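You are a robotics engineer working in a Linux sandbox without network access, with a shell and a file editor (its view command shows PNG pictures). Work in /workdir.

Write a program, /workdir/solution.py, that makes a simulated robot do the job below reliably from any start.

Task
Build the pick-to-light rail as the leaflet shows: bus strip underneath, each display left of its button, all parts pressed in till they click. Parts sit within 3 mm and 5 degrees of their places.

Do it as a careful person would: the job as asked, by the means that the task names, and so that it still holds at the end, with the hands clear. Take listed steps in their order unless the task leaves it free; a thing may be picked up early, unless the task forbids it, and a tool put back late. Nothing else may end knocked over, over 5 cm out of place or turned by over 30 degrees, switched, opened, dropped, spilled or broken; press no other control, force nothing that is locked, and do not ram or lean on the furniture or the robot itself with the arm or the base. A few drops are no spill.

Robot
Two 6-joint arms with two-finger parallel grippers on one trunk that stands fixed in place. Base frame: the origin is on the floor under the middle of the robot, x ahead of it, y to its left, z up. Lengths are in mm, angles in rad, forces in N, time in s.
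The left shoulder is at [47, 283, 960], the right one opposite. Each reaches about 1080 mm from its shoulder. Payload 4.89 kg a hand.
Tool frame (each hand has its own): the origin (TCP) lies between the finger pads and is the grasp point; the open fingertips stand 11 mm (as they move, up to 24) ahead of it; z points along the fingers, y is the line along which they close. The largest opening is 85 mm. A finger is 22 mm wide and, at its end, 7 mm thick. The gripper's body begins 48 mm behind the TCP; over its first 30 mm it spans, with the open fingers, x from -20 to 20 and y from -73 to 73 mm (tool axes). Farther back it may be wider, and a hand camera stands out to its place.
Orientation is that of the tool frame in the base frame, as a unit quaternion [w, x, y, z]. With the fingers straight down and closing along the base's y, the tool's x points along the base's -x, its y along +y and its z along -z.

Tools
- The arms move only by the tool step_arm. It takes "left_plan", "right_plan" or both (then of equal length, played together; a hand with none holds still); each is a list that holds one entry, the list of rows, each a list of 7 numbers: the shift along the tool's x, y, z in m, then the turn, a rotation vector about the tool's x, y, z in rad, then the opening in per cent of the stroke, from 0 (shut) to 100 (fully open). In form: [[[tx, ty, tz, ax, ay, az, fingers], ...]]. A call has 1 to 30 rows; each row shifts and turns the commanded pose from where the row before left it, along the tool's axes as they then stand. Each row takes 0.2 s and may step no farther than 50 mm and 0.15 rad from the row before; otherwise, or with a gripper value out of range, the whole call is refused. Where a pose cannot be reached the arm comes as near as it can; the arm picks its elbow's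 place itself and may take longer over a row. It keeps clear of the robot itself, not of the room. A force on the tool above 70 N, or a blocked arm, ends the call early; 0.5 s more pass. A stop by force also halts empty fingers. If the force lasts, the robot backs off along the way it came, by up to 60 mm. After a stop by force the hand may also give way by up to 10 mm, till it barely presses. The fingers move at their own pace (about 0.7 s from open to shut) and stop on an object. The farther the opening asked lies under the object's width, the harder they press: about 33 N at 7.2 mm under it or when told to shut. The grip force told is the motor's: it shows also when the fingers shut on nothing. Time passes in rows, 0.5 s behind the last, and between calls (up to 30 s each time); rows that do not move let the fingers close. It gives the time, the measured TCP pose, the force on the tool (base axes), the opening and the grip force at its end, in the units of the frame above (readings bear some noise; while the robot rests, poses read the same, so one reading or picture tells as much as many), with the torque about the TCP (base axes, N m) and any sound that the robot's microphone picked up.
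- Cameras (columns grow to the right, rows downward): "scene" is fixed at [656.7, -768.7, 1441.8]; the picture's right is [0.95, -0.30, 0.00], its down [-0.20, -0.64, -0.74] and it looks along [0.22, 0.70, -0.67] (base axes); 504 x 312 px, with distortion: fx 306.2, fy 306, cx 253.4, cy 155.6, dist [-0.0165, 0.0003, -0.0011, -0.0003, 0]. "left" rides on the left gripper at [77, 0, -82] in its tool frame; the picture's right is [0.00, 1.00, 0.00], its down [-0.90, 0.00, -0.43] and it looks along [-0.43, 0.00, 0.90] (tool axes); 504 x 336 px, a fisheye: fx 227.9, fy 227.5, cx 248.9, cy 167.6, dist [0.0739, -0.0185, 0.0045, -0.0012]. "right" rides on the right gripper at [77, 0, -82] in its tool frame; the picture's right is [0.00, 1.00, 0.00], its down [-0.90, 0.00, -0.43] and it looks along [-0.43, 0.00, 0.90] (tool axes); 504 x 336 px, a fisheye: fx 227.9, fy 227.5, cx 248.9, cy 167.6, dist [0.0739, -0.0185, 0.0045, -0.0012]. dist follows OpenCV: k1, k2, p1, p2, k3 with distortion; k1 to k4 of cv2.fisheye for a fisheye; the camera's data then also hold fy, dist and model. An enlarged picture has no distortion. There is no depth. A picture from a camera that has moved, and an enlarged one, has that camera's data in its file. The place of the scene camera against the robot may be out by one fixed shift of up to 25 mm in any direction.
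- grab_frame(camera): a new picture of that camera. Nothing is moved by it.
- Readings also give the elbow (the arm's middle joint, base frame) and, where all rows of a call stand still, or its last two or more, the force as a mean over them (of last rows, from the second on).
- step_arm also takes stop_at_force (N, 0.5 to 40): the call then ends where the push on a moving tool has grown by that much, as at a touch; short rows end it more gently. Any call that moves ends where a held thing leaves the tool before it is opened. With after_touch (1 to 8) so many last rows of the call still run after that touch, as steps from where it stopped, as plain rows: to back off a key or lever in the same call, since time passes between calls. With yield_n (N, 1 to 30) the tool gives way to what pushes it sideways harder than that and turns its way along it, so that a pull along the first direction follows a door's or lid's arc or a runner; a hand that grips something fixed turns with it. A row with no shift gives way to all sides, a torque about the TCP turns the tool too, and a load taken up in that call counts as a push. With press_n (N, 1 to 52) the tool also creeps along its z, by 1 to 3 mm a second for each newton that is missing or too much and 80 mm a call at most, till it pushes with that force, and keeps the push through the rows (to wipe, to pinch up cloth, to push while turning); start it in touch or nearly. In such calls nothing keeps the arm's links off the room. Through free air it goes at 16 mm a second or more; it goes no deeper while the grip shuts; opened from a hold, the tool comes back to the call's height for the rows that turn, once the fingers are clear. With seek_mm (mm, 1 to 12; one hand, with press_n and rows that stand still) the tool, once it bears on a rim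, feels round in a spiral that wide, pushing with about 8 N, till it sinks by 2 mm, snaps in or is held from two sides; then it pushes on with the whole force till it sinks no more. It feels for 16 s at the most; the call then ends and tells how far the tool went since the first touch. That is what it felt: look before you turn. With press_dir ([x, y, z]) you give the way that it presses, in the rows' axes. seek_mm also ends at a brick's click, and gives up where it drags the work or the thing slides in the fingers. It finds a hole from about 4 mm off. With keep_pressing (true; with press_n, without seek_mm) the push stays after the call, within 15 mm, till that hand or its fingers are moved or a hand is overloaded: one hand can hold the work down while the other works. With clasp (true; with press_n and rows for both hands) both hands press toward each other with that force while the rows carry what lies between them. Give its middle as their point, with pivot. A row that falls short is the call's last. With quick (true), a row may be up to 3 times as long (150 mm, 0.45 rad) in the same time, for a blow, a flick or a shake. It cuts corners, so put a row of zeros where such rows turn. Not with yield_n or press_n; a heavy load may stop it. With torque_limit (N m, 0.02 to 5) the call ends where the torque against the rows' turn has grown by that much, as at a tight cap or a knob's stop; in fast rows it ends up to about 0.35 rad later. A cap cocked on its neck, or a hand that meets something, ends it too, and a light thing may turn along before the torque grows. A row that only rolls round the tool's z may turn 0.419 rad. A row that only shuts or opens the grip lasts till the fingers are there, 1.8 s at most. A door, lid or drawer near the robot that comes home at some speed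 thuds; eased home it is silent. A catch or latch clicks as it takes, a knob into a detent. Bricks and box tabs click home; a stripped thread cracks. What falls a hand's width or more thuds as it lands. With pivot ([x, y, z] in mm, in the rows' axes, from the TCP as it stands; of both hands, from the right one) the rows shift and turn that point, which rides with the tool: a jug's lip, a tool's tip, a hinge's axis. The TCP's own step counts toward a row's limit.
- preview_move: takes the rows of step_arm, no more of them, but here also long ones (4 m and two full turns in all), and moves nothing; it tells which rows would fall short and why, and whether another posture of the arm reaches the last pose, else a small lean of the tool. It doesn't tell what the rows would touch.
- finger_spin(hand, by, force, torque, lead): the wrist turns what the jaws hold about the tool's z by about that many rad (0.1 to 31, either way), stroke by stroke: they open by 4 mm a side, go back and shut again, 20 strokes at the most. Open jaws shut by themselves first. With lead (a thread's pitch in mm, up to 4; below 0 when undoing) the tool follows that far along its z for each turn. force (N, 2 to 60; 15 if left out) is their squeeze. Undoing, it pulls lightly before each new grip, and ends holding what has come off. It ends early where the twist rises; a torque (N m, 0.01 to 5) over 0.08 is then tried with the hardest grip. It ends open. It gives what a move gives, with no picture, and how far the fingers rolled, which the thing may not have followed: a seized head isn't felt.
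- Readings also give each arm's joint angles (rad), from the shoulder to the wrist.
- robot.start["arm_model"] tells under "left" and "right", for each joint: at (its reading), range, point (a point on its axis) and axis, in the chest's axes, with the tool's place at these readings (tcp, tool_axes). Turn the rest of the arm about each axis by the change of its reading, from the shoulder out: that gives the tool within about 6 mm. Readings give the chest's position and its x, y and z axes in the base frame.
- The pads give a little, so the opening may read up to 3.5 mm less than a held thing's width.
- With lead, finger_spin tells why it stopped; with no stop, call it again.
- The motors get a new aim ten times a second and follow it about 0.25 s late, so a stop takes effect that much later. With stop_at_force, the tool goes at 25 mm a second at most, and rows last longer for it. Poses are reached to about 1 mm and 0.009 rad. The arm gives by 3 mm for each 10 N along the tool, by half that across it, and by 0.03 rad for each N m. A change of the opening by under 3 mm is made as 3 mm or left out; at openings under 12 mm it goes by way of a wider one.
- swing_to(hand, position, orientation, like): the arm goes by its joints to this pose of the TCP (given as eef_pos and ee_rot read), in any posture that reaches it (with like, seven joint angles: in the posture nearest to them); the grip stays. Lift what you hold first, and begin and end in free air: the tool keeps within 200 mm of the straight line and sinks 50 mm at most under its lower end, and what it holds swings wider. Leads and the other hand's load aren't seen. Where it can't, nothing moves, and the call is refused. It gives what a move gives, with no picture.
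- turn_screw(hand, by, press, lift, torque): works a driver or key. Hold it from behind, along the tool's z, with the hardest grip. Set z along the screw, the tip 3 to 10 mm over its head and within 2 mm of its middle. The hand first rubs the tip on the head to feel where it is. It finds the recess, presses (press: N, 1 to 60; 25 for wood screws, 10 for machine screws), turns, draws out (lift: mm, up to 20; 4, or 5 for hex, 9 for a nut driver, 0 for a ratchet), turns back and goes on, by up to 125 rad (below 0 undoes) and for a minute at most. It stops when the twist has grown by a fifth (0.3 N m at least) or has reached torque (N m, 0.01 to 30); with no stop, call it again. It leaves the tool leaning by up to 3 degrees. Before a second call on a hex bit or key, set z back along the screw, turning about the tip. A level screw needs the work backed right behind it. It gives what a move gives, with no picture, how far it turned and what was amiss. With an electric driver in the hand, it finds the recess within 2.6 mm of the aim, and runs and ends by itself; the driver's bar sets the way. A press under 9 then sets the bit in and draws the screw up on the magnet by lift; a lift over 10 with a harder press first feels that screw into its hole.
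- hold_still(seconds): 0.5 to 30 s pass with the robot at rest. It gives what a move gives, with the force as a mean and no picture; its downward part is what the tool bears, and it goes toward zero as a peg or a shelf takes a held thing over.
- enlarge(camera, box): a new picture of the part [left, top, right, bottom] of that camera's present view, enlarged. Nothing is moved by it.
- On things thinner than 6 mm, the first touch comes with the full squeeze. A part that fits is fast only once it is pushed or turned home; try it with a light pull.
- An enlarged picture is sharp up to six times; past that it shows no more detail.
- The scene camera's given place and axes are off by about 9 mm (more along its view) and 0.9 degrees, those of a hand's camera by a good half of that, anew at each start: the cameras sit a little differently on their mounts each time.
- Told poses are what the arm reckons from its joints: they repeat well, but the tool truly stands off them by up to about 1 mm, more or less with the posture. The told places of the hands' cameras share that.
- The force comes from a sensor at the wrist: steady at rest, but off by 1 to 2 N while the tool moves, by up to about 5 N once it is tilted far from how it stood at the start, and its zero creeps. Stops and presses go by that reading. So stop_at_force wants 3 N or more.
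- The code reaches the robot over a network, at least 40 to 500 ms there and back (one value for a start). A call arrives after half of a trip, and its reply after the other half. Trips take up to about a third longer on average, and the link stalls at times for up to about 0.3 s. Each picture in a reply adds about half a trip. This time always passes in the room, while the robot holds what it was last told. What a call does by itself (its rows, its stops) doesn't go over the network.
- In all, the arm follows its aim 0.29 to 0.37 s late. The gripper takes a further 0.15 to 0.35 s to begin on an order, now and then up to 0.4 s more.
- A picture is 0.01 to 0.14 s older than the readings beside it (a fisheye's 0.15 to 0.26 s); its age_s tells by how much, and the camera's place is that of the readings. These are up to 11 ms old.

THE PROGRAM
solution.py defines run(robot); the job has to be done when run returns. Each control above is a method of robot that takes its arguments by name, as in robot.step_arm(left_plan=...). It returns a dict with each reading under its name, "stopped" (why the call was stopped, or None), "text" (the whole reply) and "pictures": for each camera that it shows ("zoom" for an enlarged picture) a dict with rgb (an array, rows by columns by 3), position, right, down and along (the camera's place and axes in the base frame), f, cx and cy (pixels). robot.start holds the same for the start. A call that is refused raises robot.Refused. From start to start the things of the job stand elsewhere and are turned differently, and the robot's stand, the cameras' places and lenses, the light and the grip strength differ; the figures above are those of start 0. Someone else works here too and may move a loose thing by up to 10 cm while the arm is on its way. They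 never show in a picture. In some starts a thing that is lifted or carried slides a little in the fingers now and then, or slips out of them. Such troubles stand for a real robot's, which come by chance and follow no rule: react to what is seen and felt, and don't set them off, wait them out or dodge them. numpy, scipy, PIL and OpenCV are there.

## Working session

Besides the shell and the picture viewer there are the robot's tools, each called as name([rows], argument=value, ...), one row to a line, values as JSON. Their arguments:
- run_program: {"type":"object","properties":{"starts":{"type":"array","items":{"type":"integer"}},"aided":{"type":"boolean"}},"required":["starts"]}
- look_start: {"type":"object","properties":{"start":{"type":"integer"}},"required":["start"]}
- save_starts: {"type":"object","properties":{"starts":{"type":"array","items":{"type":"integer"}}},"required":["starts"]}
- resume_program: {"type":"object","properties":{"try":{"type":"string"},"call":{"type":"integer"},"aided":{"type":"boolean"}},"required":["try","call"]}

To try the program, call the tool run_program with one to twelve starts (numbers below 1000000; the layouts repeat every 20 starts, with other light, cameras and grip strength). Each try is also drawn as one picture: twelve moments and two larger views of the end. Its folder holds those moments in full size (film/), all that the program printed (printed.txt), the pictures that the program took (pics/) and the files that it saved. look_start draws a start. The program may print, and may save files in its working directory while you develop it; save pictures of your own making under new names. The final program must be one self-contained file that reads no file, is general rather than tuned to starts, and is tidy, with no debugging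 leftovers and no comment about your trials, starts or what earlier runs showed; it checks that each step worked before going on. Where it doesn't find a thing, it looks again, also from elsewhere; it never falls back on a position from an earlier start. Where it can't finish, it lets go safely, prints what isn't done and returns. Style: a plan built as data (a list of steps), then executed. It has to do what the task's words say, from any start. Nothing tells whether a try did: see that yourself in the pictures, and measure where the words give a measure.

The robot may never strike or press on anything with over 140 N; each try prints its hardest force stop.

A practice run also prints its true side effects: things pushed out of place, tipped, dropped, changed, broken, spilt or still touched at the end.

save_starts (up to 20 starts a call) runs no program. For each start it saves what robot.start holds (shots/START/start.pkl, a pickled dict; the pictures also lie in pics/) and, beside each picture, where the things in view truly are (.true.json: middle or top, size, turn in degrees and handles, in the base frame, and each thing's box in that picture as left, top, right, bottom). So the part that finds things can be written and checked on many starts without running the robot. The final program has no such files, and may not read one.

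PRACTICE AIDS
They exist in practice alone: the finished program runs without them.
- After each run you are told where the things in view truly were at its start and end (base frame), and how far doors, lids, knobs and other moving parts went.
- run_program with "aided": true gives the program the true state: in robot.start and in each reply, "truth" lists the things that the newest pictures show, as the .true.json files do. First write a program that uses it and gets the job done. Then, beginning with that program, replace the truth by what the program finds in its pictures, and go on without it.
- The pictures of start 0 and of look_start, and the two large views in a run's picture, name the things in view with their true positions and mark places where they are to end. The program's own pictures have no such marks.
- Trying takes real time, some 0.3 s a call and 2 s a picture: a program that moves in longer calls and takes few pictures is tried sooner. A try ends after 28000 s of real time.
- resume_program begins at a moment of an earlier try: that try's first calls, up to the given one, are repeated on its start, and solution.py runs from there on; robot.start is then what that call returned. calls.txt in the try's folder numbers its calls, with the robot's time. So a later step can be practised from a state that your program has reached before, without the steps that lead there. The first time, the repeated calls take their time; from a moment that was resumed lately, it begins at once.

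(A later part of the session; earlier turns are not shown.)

```bash
cd /workdir && wc -l w/*.py && cat w/build.sh
```

```text
  125 w/arm.py
   31 w/bund.py
   74 w/bundle.py
   23 w/cal.py
   26 w/chk.py
   12 w/data.py
   17 w/dbg.py
   55 w/dims.py
   13 w/e1.py
    9 w/e2.py
  159 w/find.py
  296 w/job.py
    8 w/lg.py
   17 w/lib.py
   83 w/lib0.py
   67 w/meas.py
  227 w/plan.py
   48 w/rec.py
  120 w/shapes.py
   15 w/sheet.py
   16 w/t.py
   16 w/th.py
   36 w/tplan.py
    8 w/truth.py
   30 w/ts.py
  334 w/vis.py
 1865 total
#!/bin/bash
cd /workdir/w
if [ "$1" = final ]; then cat vis.py shapes.py arm.py find.py plan.py job.py | grep -v '#dev' > ../solution.py
else cat vis.py shapes.py arm.py rec.py find.py plan.py job.py $1 > ../solution.py; fi
python -m py_compile ../solution.py && wc -l ../solution.py; rm -rf ../__pycache__
```

```bash
cd /workdir/w && cat vis.py shapes.py arm.py
```

```text
import functools
import itertools
from dataclasses import dataclass

import cv2
import numpy as np
from scipy.ndimage import gaussian_filter1d, maximum_filter1d
from scipy.spatial.transform import Rotation

X, Y, Z = np.eye(3)
TABLE = 740.0


# ---------------------------------------------------------------- poses

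def pose(position=(0, 0, 0), axes=np.eye(3)):
    T = np.eye(4)
    T[:3, :3], T[:3, 3] = axes, position
    return T


def shift(x=0.0, y=0.0, z=0.0):
    return pose((x, y, z))


def turn(axis, degrees):
    return pose(axes=cv2.Rodrigues(np.radians(degrees) * axis)[0])


def twist(v):
    """Pose from a shift (mm) and a rotation vector (degrees)."""
    return pose(v[:3], cv2.Rodrigues(np.radians(v[3:6]))[0])


def untwist(T):
    return np.r_[T[:3, 3], Rotation.from_matrix(T[:3, :3]).as_rotvec(degrees=True)]


def inv(T):
    return pose(-T[:3, :3].T @ T[:3, 3], T[:3, :3].T)


def apply(T, points):
    return np.asarray(points, float) @ T[:3, :3].T + T[:3, 3]


def unit(v):
    return v / (np.linalg.norm(v, axis=-1, keepdims=True) + 1e-12)


def heading(v):
    return np.degrees(np.arctan2(v[1], v[0]))


# ---------------------------------------------------------------- shapes

def box(xs, ys, zs):
    return np.sort(np.array([xs, ys, zs], float), axis=1).T


def grown(b, by):
    return b + np.outer((-1, 1), by)


def corners(b):
    return np.array(list(itertools.product(*b.T)))


def surface(b, spacing):
    points = np.array(list(itertools.product(*[np.linspace(low, high, int((high - low) / spacing) + 2) for low, high in b.T])))
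    return points[((points == b[0]) | (points == b[1])).any(1)]


def box_edges(b, radius=0.0, skip=()):
    """Edges (start, end, face normal, face normal, rounding) of a box, but for those of some faces."""
    edges = []
    for k, (si, sj) in itertools.product(range(3), itertools.product((0, 1), repeat=2)):
        i, j = [n for n in range(3) if n != k]
        normals = np.eye(3)[i] * (2 * si - 1), np.eye(3)[j] * (2 * sj - 1)
        if not any(n @ s > 0.5 for n in normals for s in skip):
            ends = b.copy()
            ends[:, i], ends[:, j] = b[si, i], b[sj, j]
            edges.append((*ends, *normals, radius))
    return edges


def line(start, end, n1=Z, n2=None):
    return np.array(start, float), np.array(end, float), unit(n1), unit(n1 if n2 is None else n2), 0.0


class Shape:
    """Boxes that hide what lies behind them, and points along the edges that a camera can find."""

    def __init__(self, boxes, edges, spacing=2.0):
        self.boxes = boxes
        rows = []
        for a, b, n1, n2, radius in edges:
            length = np.linalg.norm(b - a)
            count = int(max(length - 3.5, 0) / max(spacing, length / 120)) + 1
            for s in np.linspace(1.75, length - 1.75, count) if count > 1 else [length / 2]:
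                rows.append([*(a + (b - a) * s / length), *unit(b - a), *n1, *n2, radius])
        self.points, self.tangents, self.n1, self.n2, self.radius = np.split(np.array(rows), [3, 6, 9, 12], axis=1)

    @classmethod
    def joined(cls, pieces):
        """One shape from (shape, pose) pieces that are shifted but not turned."""
        whole = cls.__new__(cls)
        whole.boxes = [b + T[:3, 3] for shape, T in pieces for b in shape.boxes]
        whole.points = np.vstack([apply(T, shape.points) for shape, T in pieces])
        for name in ("tangents", "n1", "n2", "radius"):
            setattr(whole, name, np.vstack([getattr(shape, name) for shape, _ in pieces]))
        return whole

    def outline(self, T, eye, blockers=()):
        """Edge points and their directions, in the shape's frame, that are seen from the eye."""
        local_eye = apply(inv(T), eye)
        sight = unit(local_eye - self.points)
        front1, front2 = (sight * self.n1).sum(1) > 0.03, (sight * self.n2).sum(1) > 0.03
        marked = (self.radius[:, 0] > 0) | ((self.n1 * self.n2).sum(1) > 0.99)
        seen = np.where(marked, front1 | front2, front1 ^ front2) & ~hidden(self.points, local_eye, self.boxes)
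        for frame, boxes in blockers:
            local = inv(frame)
            seen &= ~hidden(apply(local @ T, self.points), apply(local, eye), boxes)
        corner = self.n1 + self.n2
        bulge = unit(np.cross(self.tangents, sight))
        bulge *= np.sign((bulge * corner).sum(1, keepdims=True))
        bulge[front1 & front2] = unit(corner)[front1 & front2]
        return (self.points + self.radius * (bulge - corner))[seen], self.tangents[seen]


def hidden(points, eye, boxes):
    way = eye - points
    way[np.abs(way) < 1e-6] = 1e-6
    out = np.zeros(len(points), bool)
    for low, high in boxes:
        a, b = (low - points) / way, (high - points) / way
        out |= np.maximum(a, b).min(1) > np.maximum(np.minimum(a, b).max(1), 0) + 0.001
    return out


# ---------------------------------------------------------------- fitting shapes to pictures

# What a pixel looks like, and how well that suits each finish of a surface.
RED, GREEN, BLUE, YELLOW, BARE, DARK, PALE, SHADE, OTHER, UNSEEN = range(10)
DARK_TOP, DARK_SIDE, PALE_TOP, PALE_SIDE, WINDOW = range(4, 9)
SUITS = np.array([[2.0, -2, -2, -2, -2, -1.5, 0, -1, 0, 0],
                  [-2, 2.0, -2, -2, -2, -1.5, 0, -1, 0, 0],
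                  [-2, -2, 2.0, -2, -2, -1.5, 0, -1, 0, 0],
                  [-2, -2, -2, 2.0, -2, -1.5, 0, -1, 0.5, 0],
                  [-1, -1, -1, -1, -2, 1.0, -0.5, -0.3, -0.5, 0],
                  [-1, -1, -1, -1, -1, 0.8, -0.5, 0.5, -0.5, 0],
                  [-2, -2, -2, -2, -2, -1.5, 1.0, -1.5, -0.5, 0],
                  [-1, -1, -1, -1, -0.2, 0.1, 0.4, 0.2, 0.2, 0],
                  [0.7, -1, -1, -1, -2, 1.0, 0.5, 0.5, 0.5, 0]], np.float32)


def camera_pose(picture):
    u, _, vt = np.linalg.svd(np.column_stack([picture["right"], picture["down"], picture["along"]]))
    return pose(picture["position"], u @ vt)


class View:
    """An enlarged picture and the pose of its camera (axes: right, down, along)."""

    def __init__(self, picture, tool, mount):
        self.tool, self.pose = tool, tool @ mount
        self.rgb = np.asarray(picture["rgb"], np.float32)
        self.f, self.centre = picture["f"], np.array([picture["cx"], picture["cy"]])
        self.blockers = []

    @property
    def eye(self):
        return self.pose[:3, 3]

    def project(self, points, camera=None):
        q = apply(inv(self.pose if camera is None else camera), points)
        return self.centre + self.f * q[..., :2] / np.maximum(q[..., 2:], 1.0)

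    def on_plane(self, pixels, height):
        pixels = np.asarray(pixels, float)
        rays = np.concatenate([(pixels - self.centre) / self.f, np.ones_like(pixels[..., :1])], -1) @ self.pose[:3, :3].T
        return self.eye + rays * (height - self.eye[2]) / np.minimum(rays[..., 2:], -1e-3)

    def shows(self, points, margin=4):
        uv = self.project(points)
        return np.all((uv > margin) & (uv < np.array(self.rgb.shape[1::-1]) - 1 - margin), axis=-1)

    def sample(self, pixels):
        flat = np.clip(pixels, -9, 9999).astype(np.float32).reshape(len(pixels), -1, 2)
        return cv2.remap(self.rgb, flat[..., 0], flat[..., 1], cv2.INTER_LINEAR,
                         borderMode=cv2.BORDER_REPLICATE).reshape(*pixels.shape[:-1], 3)

    def tints(self):
        """Per pixel, the logarithms of red over green, blue over green, and green."""
        r, g, b = np.moveaxis(np.log(cv2.GaussianBlur(self.rgb, (0, 0), 1.0) + 4), 2, 0)
        return np.dstack([r - g, b - g, g])

    def classify(self, table_tint):
        """Label each pixel by its colour relative to the bare table."""
        red, blue, light = np.moveaxis(self.tints() - (*table_tint, 0), 2, 0)
        tan = (np.abs(red) < 0.07) & (np.abs(blue) < 0.12)
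        light -= np.percentile(light[tan] if tan.any() else light, 60)
        bare = tan & (np.hypot(*np.gradient(light)) < 0.04) & (light > -0.8)
        light -= cv2.blur(light * bare, (141, 141)) / (cv2.blur(1.0 * bare, (141, 141)) + 0.05)
        rules = {RED: red > 0.45, GREEN: (red < -0.35) & (blue < 0.05), BLUE: blue > 0.55, YELLOW: blue < -0.5,
                 BARE: bare, DARK: (light < -0.3) & (blue > 0.13), SHADE: light < -0.3, PALE: blue > 0.15}
        self.labels = np.select(list(rules.values()), list(rules), OTHER).astype(np.uint8)
        self.labels[[0, -1]] = self.labels[:, [0, -1]] = UNSEEN
        for frame, boxes in self.blockers:
            self.cover(frame, boxes)

    def cover(self, frame, boxes):
        for b in boxes:
            hull = cv2.convexHull(np.clip(self.project(apply(frame, corners(b))), -9999, 9999).astype(np.int32))
            cv2.fillConvexPoly(self.labels, hull, UNSEEN)

    def label_at(self, pixels):
        u, v = np.moveaxis(np.clip(pixels + 0.5, 0, np.array(self.labels.shape[::-1]) - 1).astype(np.int32), -1, 0)
        return self.labels[v, u]

    def agreement(self, shape, T, shifts=np.zeros((1, 3))):
        """Area (skin points) whose colour suits the shape at T moved by each shift, and the most there could be."""
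        eye = apply(inv(T), self.eye)
        facing = (unit(eye - shape.skin[:, :3]) * shape.skin[:, 3:6]).sum(1)
        seen = (facing > 0) & ~hidden(shape.skin[:, :3], eye, shape.boxes)
        points, weight = apply(T, shape.skin[seen, :3]), facing[seen]
        finish = np.where(shape.skin[seen, 3:6] @ T[2, :3] > 0.7, *shape.skin[seen, 6:].T).astype(int)
        middle = points.mean(0)
        labels = self.label_at(self.project(points) + (self.project(middle + shifts) - self.project(middle))[:, None])
        return SUITS[finish, labels] @ weight, ((labels != UNSEEN) * SUITS[finish].max(1)) @ weight


class Scan:
    """Contrast across each visible edge point of a shape, out to `reach` mm either side."""
    STEP = 0.5

    def __init__(self, view, shape, T, reach, blockers=()):
        points, tangents = shape.outline(T, view.eye, [*blockers, *view.blockers])
        inside = view.shows(apply(T, points))
        self.view, self.points = view, points[inside]
        if not len(self.points):
            return
        world = apply(T, self.points)
        self.pixels = view.project(world)
        along = view.project(apply(T, self.points + tangents[inside])) - self.pixels
        self.normals = unit(along)[:, ::-1] * (-1, 1)
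        self.scale = float(np.median(view.f / ((world - view.eye) @ view.pose[:3, 2])))
        self.reach = max(reach * self.scale, 1.5)
        half = int((self.reach + 3) / self.STEP)
        self.offsets = np.arange(-half, half + 1) * self.STEP
        grid = (self.pixels[:, None, None] + self.offsets[:, None, None] * self.normals[:, None, None]
                + np.linspace(-0.8, 0.8, 5)[:, None] * along[:, None, None])
        slope = gaussian_filter1d(view.sample(grid).mean(2), 1.8, axis=1, order=1) / self.STEP
        self.contrast = np.linalg.norm(slope, axis=2)

    def moved(self, T, camera=None):
        """How far each point has moved across its edge, in pixels, with the shape at T."""
        return ((self.view.project(apply(T, self.points), camera) - self.pixels) * self.normals).sum(1)

    def strength(self):
        c = self.contrast
        crest = c >= maximum_filter1d(c, 5, axis=1)
        return crest * c ** 2 / (c ** 2 + 5.0 ** 2)

    def pick(self):
        """Take the best edge near each point."""
        c, rows = self.contrast, np.arange(len(self.points))
        merit = self.strength() * (np.abs(self.offsets) <= self.reach) * np.exp(-(self.offsets / self.reach) ** 2)
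        k = np.clip(merit.argmax(1), 1, len(self.offsets) - 2)
        bend = np.minimum(c[rows, k - 1] - 2 * c[rows, k] + c[rows, k + 1], -1e-6)
        self.found = self.offsets[k] + self.STEP * np.clip((c[rows, k - 1] - c[rows, k + 1]) / (2 * bend), -1, 1)
        self.weight = np.sqrt(self.strength()[rows, k]) * (merit[rows, k] > 0.05)
        return self

    def errors(self, T, camera=None):
        return (self.moved(T, camera) - self.found) * self.weight


def scans(views, shape, T, reach, blockers=()):
    return [s for s in (Scan(v, shape, T, reach, blockers) for v in views) if len(s.points)]


def vote(views, shape, T, spans, step, blockers=()):
    """Grid search round T for the pose whose edges meet most contrast. spans: (twist direction, range) each."""
    lever = max(np.linalg.norm(np.array(shape.boxes), axis=2).max(), 1.0)
    reach = sum(span * (np.linalg.norm(d[:3]) + np.radians(np.linalg.norm(d[3:])) * lever) for d, span in spans)
    found = scans(views, shape, T, min(reach, 25.0), blockers)
    if not found:
        return T
    rates = [np.column_stack([s.moved(T @ twist(d * 0.1)) * 10 for d, _ in spans]) for s in found]
    mm_per_unit = np.max([np.percentile(np.abs(r), 90, axis=0) / s.scale for s, r in zip(found, rates)], axis=0)
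    counts = [int(min(np.ceil(span * rate / step), 20)) for (_, span), rate in zip(spans, mm_per_unit)]
    grid = np.array(list(itertools.product(*[np.arange(-n, n + 1) * span / max(n, 1)
                                             for n, (_, span) in zip(counts, spans)])), np.float32)
    score = np.zeros(len(grid))
    for s, rate in zip(found, rates):
        keep = np.arange(0, len(rate), len(rate) // 300 + 1)
        width = max(0.5 * step * s.scale / s.STEP, 1.5)
        strength = np.minimum(gaussian_filter1d(s.strength()[keep], width, axis=1) * width * 2.5, 1)
        index = np.rint(grid @ rate[keep].T.astype(np.float32) / s.STEP).astype(np.int32) + len(s.offsets) // 2
        score += strength[np.arange(len(keep)), np.clip(index, 0, len(s.offsets) - 1)].sum(1) * len(rate) / len(keep)
    score *= 1 - 0.02 * ((grid / [span for _, span in spans]) ** 2).sum(1)
    return T @ twist(grid[score.argmax()] @ np.array([d for d, _ in spans]))


def solve(errors, spread, start=None):
    """Robust least squares for parameters that are expected within `spread` of zero."""
    x = np.zeros(len(spread)) if start is None else start.copy()
    for _ in range(4):
        e = errors(x)
        J = np.column_stack([(errors(x + 0.01 * d) - e) / 0.01 for d in np.eye(len(x))])
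        w = 0.25 / (1 + (e / 0.7) ** 2)
        prior = 1 / np.square(spread)
        x -= np.linalg.solve(J.T @ (J * w[:, None]) + np.diag(prior), J.T @ (w * e) + prior * x)
    return x


def refine(views, shape, T, spread, blockers=(), reaches=(1.0, 0.6, 0.4), frame=None):
    """Fit T to the nearest edges. spread: the play (mm, degrees) along and about the axes of `frame`.
    Returns the pose and the share of the shape's visible edges that was found."""
    frame = T if frame is None else frame
    x, spread = np.zeros(6), np.maximum(spread, 1e-4)

    def placed(v):
        return frame @ twist(v) @ inv(frame) @ T

    for reach in reaches:
        found = [s.pick() for s in scans(views, shape, placed(x), reach, blockers)]
        if not found:
            return T, 0.0
        x = solve(lambda v: np.concatenate([s.errors(placed(v)) for s in found]), spread, x)
    hits = np.concatenate([(np.abs(s.moved(placed(x)) - s.found) < max(0.25 * s.scale, 1.0)) & (s.weight > 0.35)
                           for s in found])
    return placed(x), float(hits.mean()) * min(len(hits) / 20, 1)


# ---------------------------------------------------------------- the kit
# Frames: x along the rail, away from the channel's arrow; z up from the underside.

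WIDTH, FOOT, LEDGE, WALL = 40.0, 8.0, 10.0, 18.0
HALF_RAIL, HALF_STRIP, GROOVE_FLOOR = 245.5, 227.5, 3.0
LAYOUT = ["cap", "long display", "narrow cover", "short display", "strip", "wide cover", "button",
          "narrow cover", "short display", "wide cover", "button", "lamp", "cap"]
LENGTH = {"cap": 15, "long display": 83, "short display": 57, "button": 37, "lamp": 45,
          "narrow cover": 20, "wide cover": 30, "strip": 29}
TOP = {"cap": 22.8, "long display": 22.8, "short display": 22.8, "button": 22.8, "lamp": 20.0,
       "narrow cover": 18.5, "wide cover": 18.5, "strip": 27.8}
KNOBS = {"long display": (BLUE, 25.2, 12, 26.5), "short display": (RED, 12.7, 12, 26.5),
         "button": (GREEN, 0, 12, 26.5), "lamp": (YELLOW, 0, 16.5, 33)}     # colour, x, radius, top
BAR, FEED = 6.15, -50.0
INSET = 0.4     # a shape's boxes lie this far inside its faces
RIBS = np.cumsum([0] + [LENGTH[kind] + 1 for kind in LAYOUT]) - 244.0
POCKETS = (RIBS[:-1] + RIBS[1:]) / 2


def channel_shape():
    boxes, edges = [], []
    slopes = [unit(np.array([2.0 * q, 0, 1.3])) for q in (-1, 1)]
    for s in (-1, 1):
        boxes += [box((-HALF_RAIL, HALF_RAIL), (18 * s, 20 * s), (0, WALL - 0.05)),
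                  box((-HALF_RAIL, HALF_RAIL), (17 * s, 20 * s), (0, 16)),
                  box((-HALF_RAIL, HALF_RAIL), (7.5 * s, 20 * s), (0, LEDGE - 0.5))]
        edges += [line((-HALF_RAIL, y * s, WALL), (HALF_RAIL, y * s, WALL)) for y in (17.95, 20)]
        edges += [line((a + 2, 7.95 * s, LEDGE), (b - 2, 7.95 * s, LEDGE)) for a, b in zip(RIBS, RIBS[1:])]
        for x in RIBS:
            boxes.append(box((x - 1.25, x + 1.25), (8 * s, 17 * s), (0, 15)))
            edges.append(line((x, 8 * s, 17), (x, 17 * s, 17), *slopes))
            for q, slope in zip((-1, 1), slopes):
                side = x + 1.3 * q
                edges += [line((side, 8 * s, 15), (side, 17 * s, 15), q * X, slope),
                          line((side, 8 * s, LEDGE), (side, 17 * s, LEDGE), q * X)]
    return Shape(boxes, edges)


def skin(b, top, side):
    """Points on the faces of a box: position, normal and the finish expected there."""
    rows = []
    for k, end in itertools.product(range(3), (0, 1)):
        spans = [[b[end, n]] if n == k else np.linspace(b[0, n] + 1.8, b[1, n] - 1.8, int(np.ptp(b[:, n]) / 3.5))
                 for n in range(3)]
        normal = np.eye(3)[k] * (2 * end - 1)
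        rows += [[*p, *normal, top, side] for p in itertools.product(*spans)]
    return np.array(rows)


def module_shape(kind):
    half = LENGTH[kind] / 2
    head = box((-half, half), (-WIDTH / 2, WIDTH / 2), (FOOT, TOP[kind]))
    foot = box((1 - half, half - 1), (-16.55, 16.55), (0, FOOT))
    pale = "cover" in kind
    # Light and shade on the rounded edges make a pale head look a little longer and flatter.
    seen = head + pale * np.array([[-0.25, 0, 0.6], [0.25, 0, -0.3]])
    shape = Shape([grown(head, -INSET), grown(foot, -INSET)], box_edges(seen, 0.8) + box_edges(foot, 0.8, skip=[Z]))
    finish = (PALE_TOP, PALE_SIDE) if pale else (DARK_TOP, DARK_SIDE)
    shape.skin = np.vstack([skin(head, *finish), skin(foot, *finish)])
    if kind in KNOBS:
        colour, middle, radius, top = KNOBS[kind]
        shape.boxes += [box((middle - a * radius, middle + a * radius), (-b * radius, b * radius), (TOP[kind], top - 0.5))
                        for a, b in ((0.95, 0.5), (0.78, 0.78), (0.5, 0.95))]
        x, y, z = shape.skin[:, :3].T
        face = z == TOP[kind]
        shape.skin[face & (np.abs(y) < 11) & (x < middle - radius) & ("display" in kind), 6:] = WINDOW
        shape.skin[face & (np.hypot(x - middle, y) < radius + 1), 2] = top
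        shape.skin[face & (np.hypot(x - middle, y) < radius + 1), 6:] = colour
    return shape


def strip_shape():
    bar = box((-HALF_STRIP, HALF_STRIP), (-6.5, 6.5), (0, BAR))
    block = box((FEED - 12.5, FEED + 12.5), (-14, 14), (7.3, TOP["strip"]))
    tracks = [line((-HALF_STRIP + 3, y, BAR), (HALF_STRIP - 3, y, BAR)) for y in (-4.25, -1.75, 1.75, 4.25)]
    shape = Shape([grown(block, -INSET), grown(bar, -INSET)], box_edges(bar, 0.8) + box_edges(block, 0.85) + tracks)
    shape.skin = skin(block, GREEN, GREEN)
    return shape


def finger_reach(opening):
    """How far the fingertips stand ahead of the grasp point."""
    return np.sqrt(55.5 ** 2 - (opening / 2 - 6.5) ** 2) - 31.3


def pad_shape(opening):
    boxes, edges = [], []
    tip, half, rounding = finger_reach(opening), 10.9, 4.7
    root = tip - 37.2
    for s in (-1, 1):
        y = s * (opening / 2 - 0.1)
        boxes.append(box((0.1 - half, half - 0.1), (y + 0.05 * s, y + 6.5 * s), (root, tip - rounding)))
        edges += [line((-half, y, root), (-half, y, tip - rounding), -s * Y),
                  line((rounding - half, y, tip), (half - rounding, y, tip), -s * Y),
                  line((half, y + s, root), (half, y + 8 * s, root), X),
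                  (np.array([half, y - 0.5 * s, tip]), np.array([half, y + 8 * s, tip]), X, Z, rounding)]
        edges += [line((half, y + d * s, root), (half, y + d * s, tip - rounding), X) for d in (1.55, 6.6)]
    return Shape(boxes, edges, spacing=1.0)


def finger_boxes(opening):
    tip, y = finger_reach(opening), opening / 2
    return [b for s in (-1, 1) for b in (box((-11.2, 11.2), (s * y, s * (y + 6.8)), (tip - 38, tip)),
                                         box((-8, 8), (s * (y + 6), s * (y + 13.8)), (tip - 45, tip - 7)),
                                         box((-17, 17), (s * (y - 2), s * (y + 33)), (-80, tip - 38)))]


@functools.cache
def hand_points(opening):
    """Points all over the hand, in the tool frame."""
    links = 63 + opening / 7
    body = [box((-20, 20), (-links, links), (-100, -48)), box((-38, 38), (-38, 38), (-290, -100)),
            box((-55, 100), (-20, 20), (-127, -83))]
    return np.vstack([surface(b, 3) for b in finger_boxes(opening)] + [surface(grown(b, 4), 9) for b in body])


SHAPES = {kind: strip_shape() if kind == "strip" else module_shape(kind) for kind in LENGTH}
SHAPES["channel"] = channel_shape()


# ---------------------------------------------------------------- one arm

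DOWN = pose(axes=np.diag([-1.0, 1.0, -1.0]))
STROKE = 85.0


def hand_pose(position, yaw=0.0, pitch=0.0):
    """Fingers down, turned by yaw; a positive pitch raises the camera."""
    return pose(position) @ turn(Z, yaw) @ turn(Y, pitch) @ DOWN


class Arm:
    UPPER, FORE, OFFSET, WRIST, TOOL = 425.0, 392.0, 134.0, 100.0, 242.0

    def __init__(self, robot, side):
        self.robot, self.side, self.sign = robot, side, 1 if side == "left" else -1
        self.base = np.add(robot.start["chest position"], robot.start["arm_model"][side]["point"][0])
        self.lens = robot.start["pictures"][side]
        self.clicks = 0
        self.read(robot.start)
        self.aim, self.grip = self.tool, STROKE
        self.table_tint, self.calibrated = None, False
        self.told_mount = self.mount = inv(self.tool) @ camera_pose(self.lens)

    def read(self, reply):
        w, *xyz = reply[self.side + "_ee_rot"]
        self.tool = pose(reply[self.side + "_eef_pos"], Rotation.from_quat([*xyz, w]).as_matrix())
        self.opening, self.force = reply[self.side + "_opening"], np.array(reply[self.side + "_force"])
        self.stopped = reply["stopped"]
        self.clicks += sum(line.count("snap") + line.count("click") for line in reply["text"].splitlines() if "heard" in line)
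        if reply["stopped"] and 'as much as was asked' not in reply["stopped"] or "heard" in reply["text"]: log("reply", reply["stopped"], [l for l in reply["text"].splitlines() if "heard" in l])  #dev

    def posture(self, T):
        """Stretch from shoulder to wrist (mm), the wrist's height, the arm's bearing and the last joint's angle."""
        z = T[:3, 2]
        w = T[:3, 3] - self.TOOL * z - self.base
        bearing = np.arctan2(w[1], w[0]) + self.sign * np.arcsin(min(1.0, self.OFFSET / np.hypot(w[0], w[1])))
        c, s = np.cos(bearing), np.sin(bearing)
        link = unit(np.array([-z[2] * c, -z[2] * s, z[0] * c + z[1] * s]))
        wrist = w - self.WRIST * link
        roll = np.arctan2(T[:3, 1] @ link, -T[:3, 0] @ link)
        return np.hypot(wrist[0] * c + wrist[1] * s, wrist[2]), wrist[2] + self.base[2], np.degrees(bearing), np.degrees(roll)

    def reaches(self, T, spare=8.0):
        stretch, height, _, roll = self.posture(T)
        return 300 < stretch < self.UPPER + self.FORE - spare and height > TABLE + 95 and abs(roll) < 173 - spare / 2

    def path(self, poses, step=45.0, start=None):
        """Straight lines through the poses, turning the way round that the last joint allows."""
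        here, out = self.aim if start is None else start, []
        for goal in poses:
            a, b = (Rotation.from_matrix((T @ DOWN)[:3, :3]).as_euler("ZYX", degrees=True) for T in (here, goal))
            (*_, bearing0, roll0), (*_, bearing1, roll1) = self.posture(here), self.posture(goal)
            b[0] += 360 * round((a[0] + bearing1 - bearing0 - roll1 + roll0 - b[0]) / 360)
            way = goal[:3, 3] - here[:3, 3]
            count = int(max(np.linalg.norm(way), 6.5 * np.linalg.norm(b - a)) / step) + 1
            shares = np.arange(1, count + 1)[:, None] / count
            axes = Rotation.from_euler("ZYX", a + shares * (b - a), degrees=True).as_matrix()
            out += [pose(p, R) @ DOWN for p, R in zip(here[:3, 3] + shares * way, axes)] + [goal]
            here = goal
        return out

    def follow(self, path, **options):
        """Send the poses as rows. False if the motion was stopped."""
        for first in range(0, len(path), 30):
            rows = []
            for T in path[first:first + 30]:
                step = untwist(inv(self.aim) @ T)
                rows.append([*(step[:3] / 1000).tolist(), *np.radians(step[3:]).tolist(), 100 * self.grip / STROKE])
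                self.aim = T
            self.read(self.robot.step_arm(**{self.side + "_plan": [rows]}, **options))
            miss = untwist(inv(self.aim) @ self.tool)
            lost = self.stopped or "press_n" in options or np.abs(miss).max() > 3
            self.aim = self.tool if lost else self.aim @ twist(0.4 * miss)
            if self.stopped:
                return False
        return True

    def move(self, *poses, step=45.0, **options):
        return self.follow(self.path(poses, step), **options)

    def press(self, force):
        """Push straight down, giving way sideways, then ease off."""
        down = (-self.aim[2, :3]).tolist()
        self.follow([self.aim] * 8, press_n=force, press_dir=down, yield_n=2)
        log("pressing", force, self.force, self.tool[2, 3])  #dev
        self.follow([self.aim] * 4, press_n=2, press_dir=down)

        self.grip = opening
        self.follow([self.aim] * 2)

    def look(self, points):
        """An enlarged picture that takes in the given points."""
        local = apply(inv(self.tool @ self.mount), points)
        flat = local[:, :2] / np.maximum(local[:, 2:], 1.0)
        middle, half = (flat.min(0) + flat.max(0)) / 2, max(np.ptp(flat, axis=0).max() / 2, 0.17)
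        lens = self.lens
        matrix = np.array([[lens["f"], 0, lens["cx"]], [0, lens["fy"], lens["cy"]], [0, 0, 1]])
        window = middle + half * np.array([[[-1, -0.2], [1, -0.2], [-1, 0.2], [1, 0.2]]])
        pixels = cv2.fisheye.distortPoints(window, matrix, np.asarray(lens["dist"], float))[0]
        size = np.array(lens["rgb"].shape[1::-1])
        low = np.clip(pixels.min(0), 0, size - 12)
        high = np.clip(pixels.max(0), low + 12, size)
        reply = self.robot.enlarge(camera=self.side, box=[int(round(v)) for v in (*low, *high)])
        picture = reply["pictures"]["zoom"]
        tool = pose(self.tool[:3, 3], camera_pose(picture)[:3, :3] @ self.told_mount[:3, :3].T)
        view = View(picture, tool, self.mount)
        view.blockers = [(tool, [grown(b, 0.4) for b in finger_boxes(self.opening)])]
        return view

    def calibrate(self):
        """Find where the camera really sits from a picture of the open fingers. Gives the share of edges found."""
        self.mount = self.told_mount
        view = self.look(apply(self.tool, corners(box((-11, 11), (-54, 54), (-26, 12)))))
        view.blockers = []
        pads, fits = pad_shape(self.opening), []
        for offset in itertools.product((-8, 0, 8), (-6, 6), range(-18, 19, 3)):
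            T = vote([view], pads, view.tool @ shift(*offset), [(np.eye(6)[k], (5, 7, 2)[k]) for k in range(3)], 0.7)
            fits.append(refine([view], pads, T, [3, 3, 5, 0.5, 0.5, 0.5], frame=view.pose, reaches=(1.5, 0.8, 0.4)))
        T, share = max(fits, key=lambda fit: fit[1])
        self.mount = inv(T) @ view.pose
        return share
```

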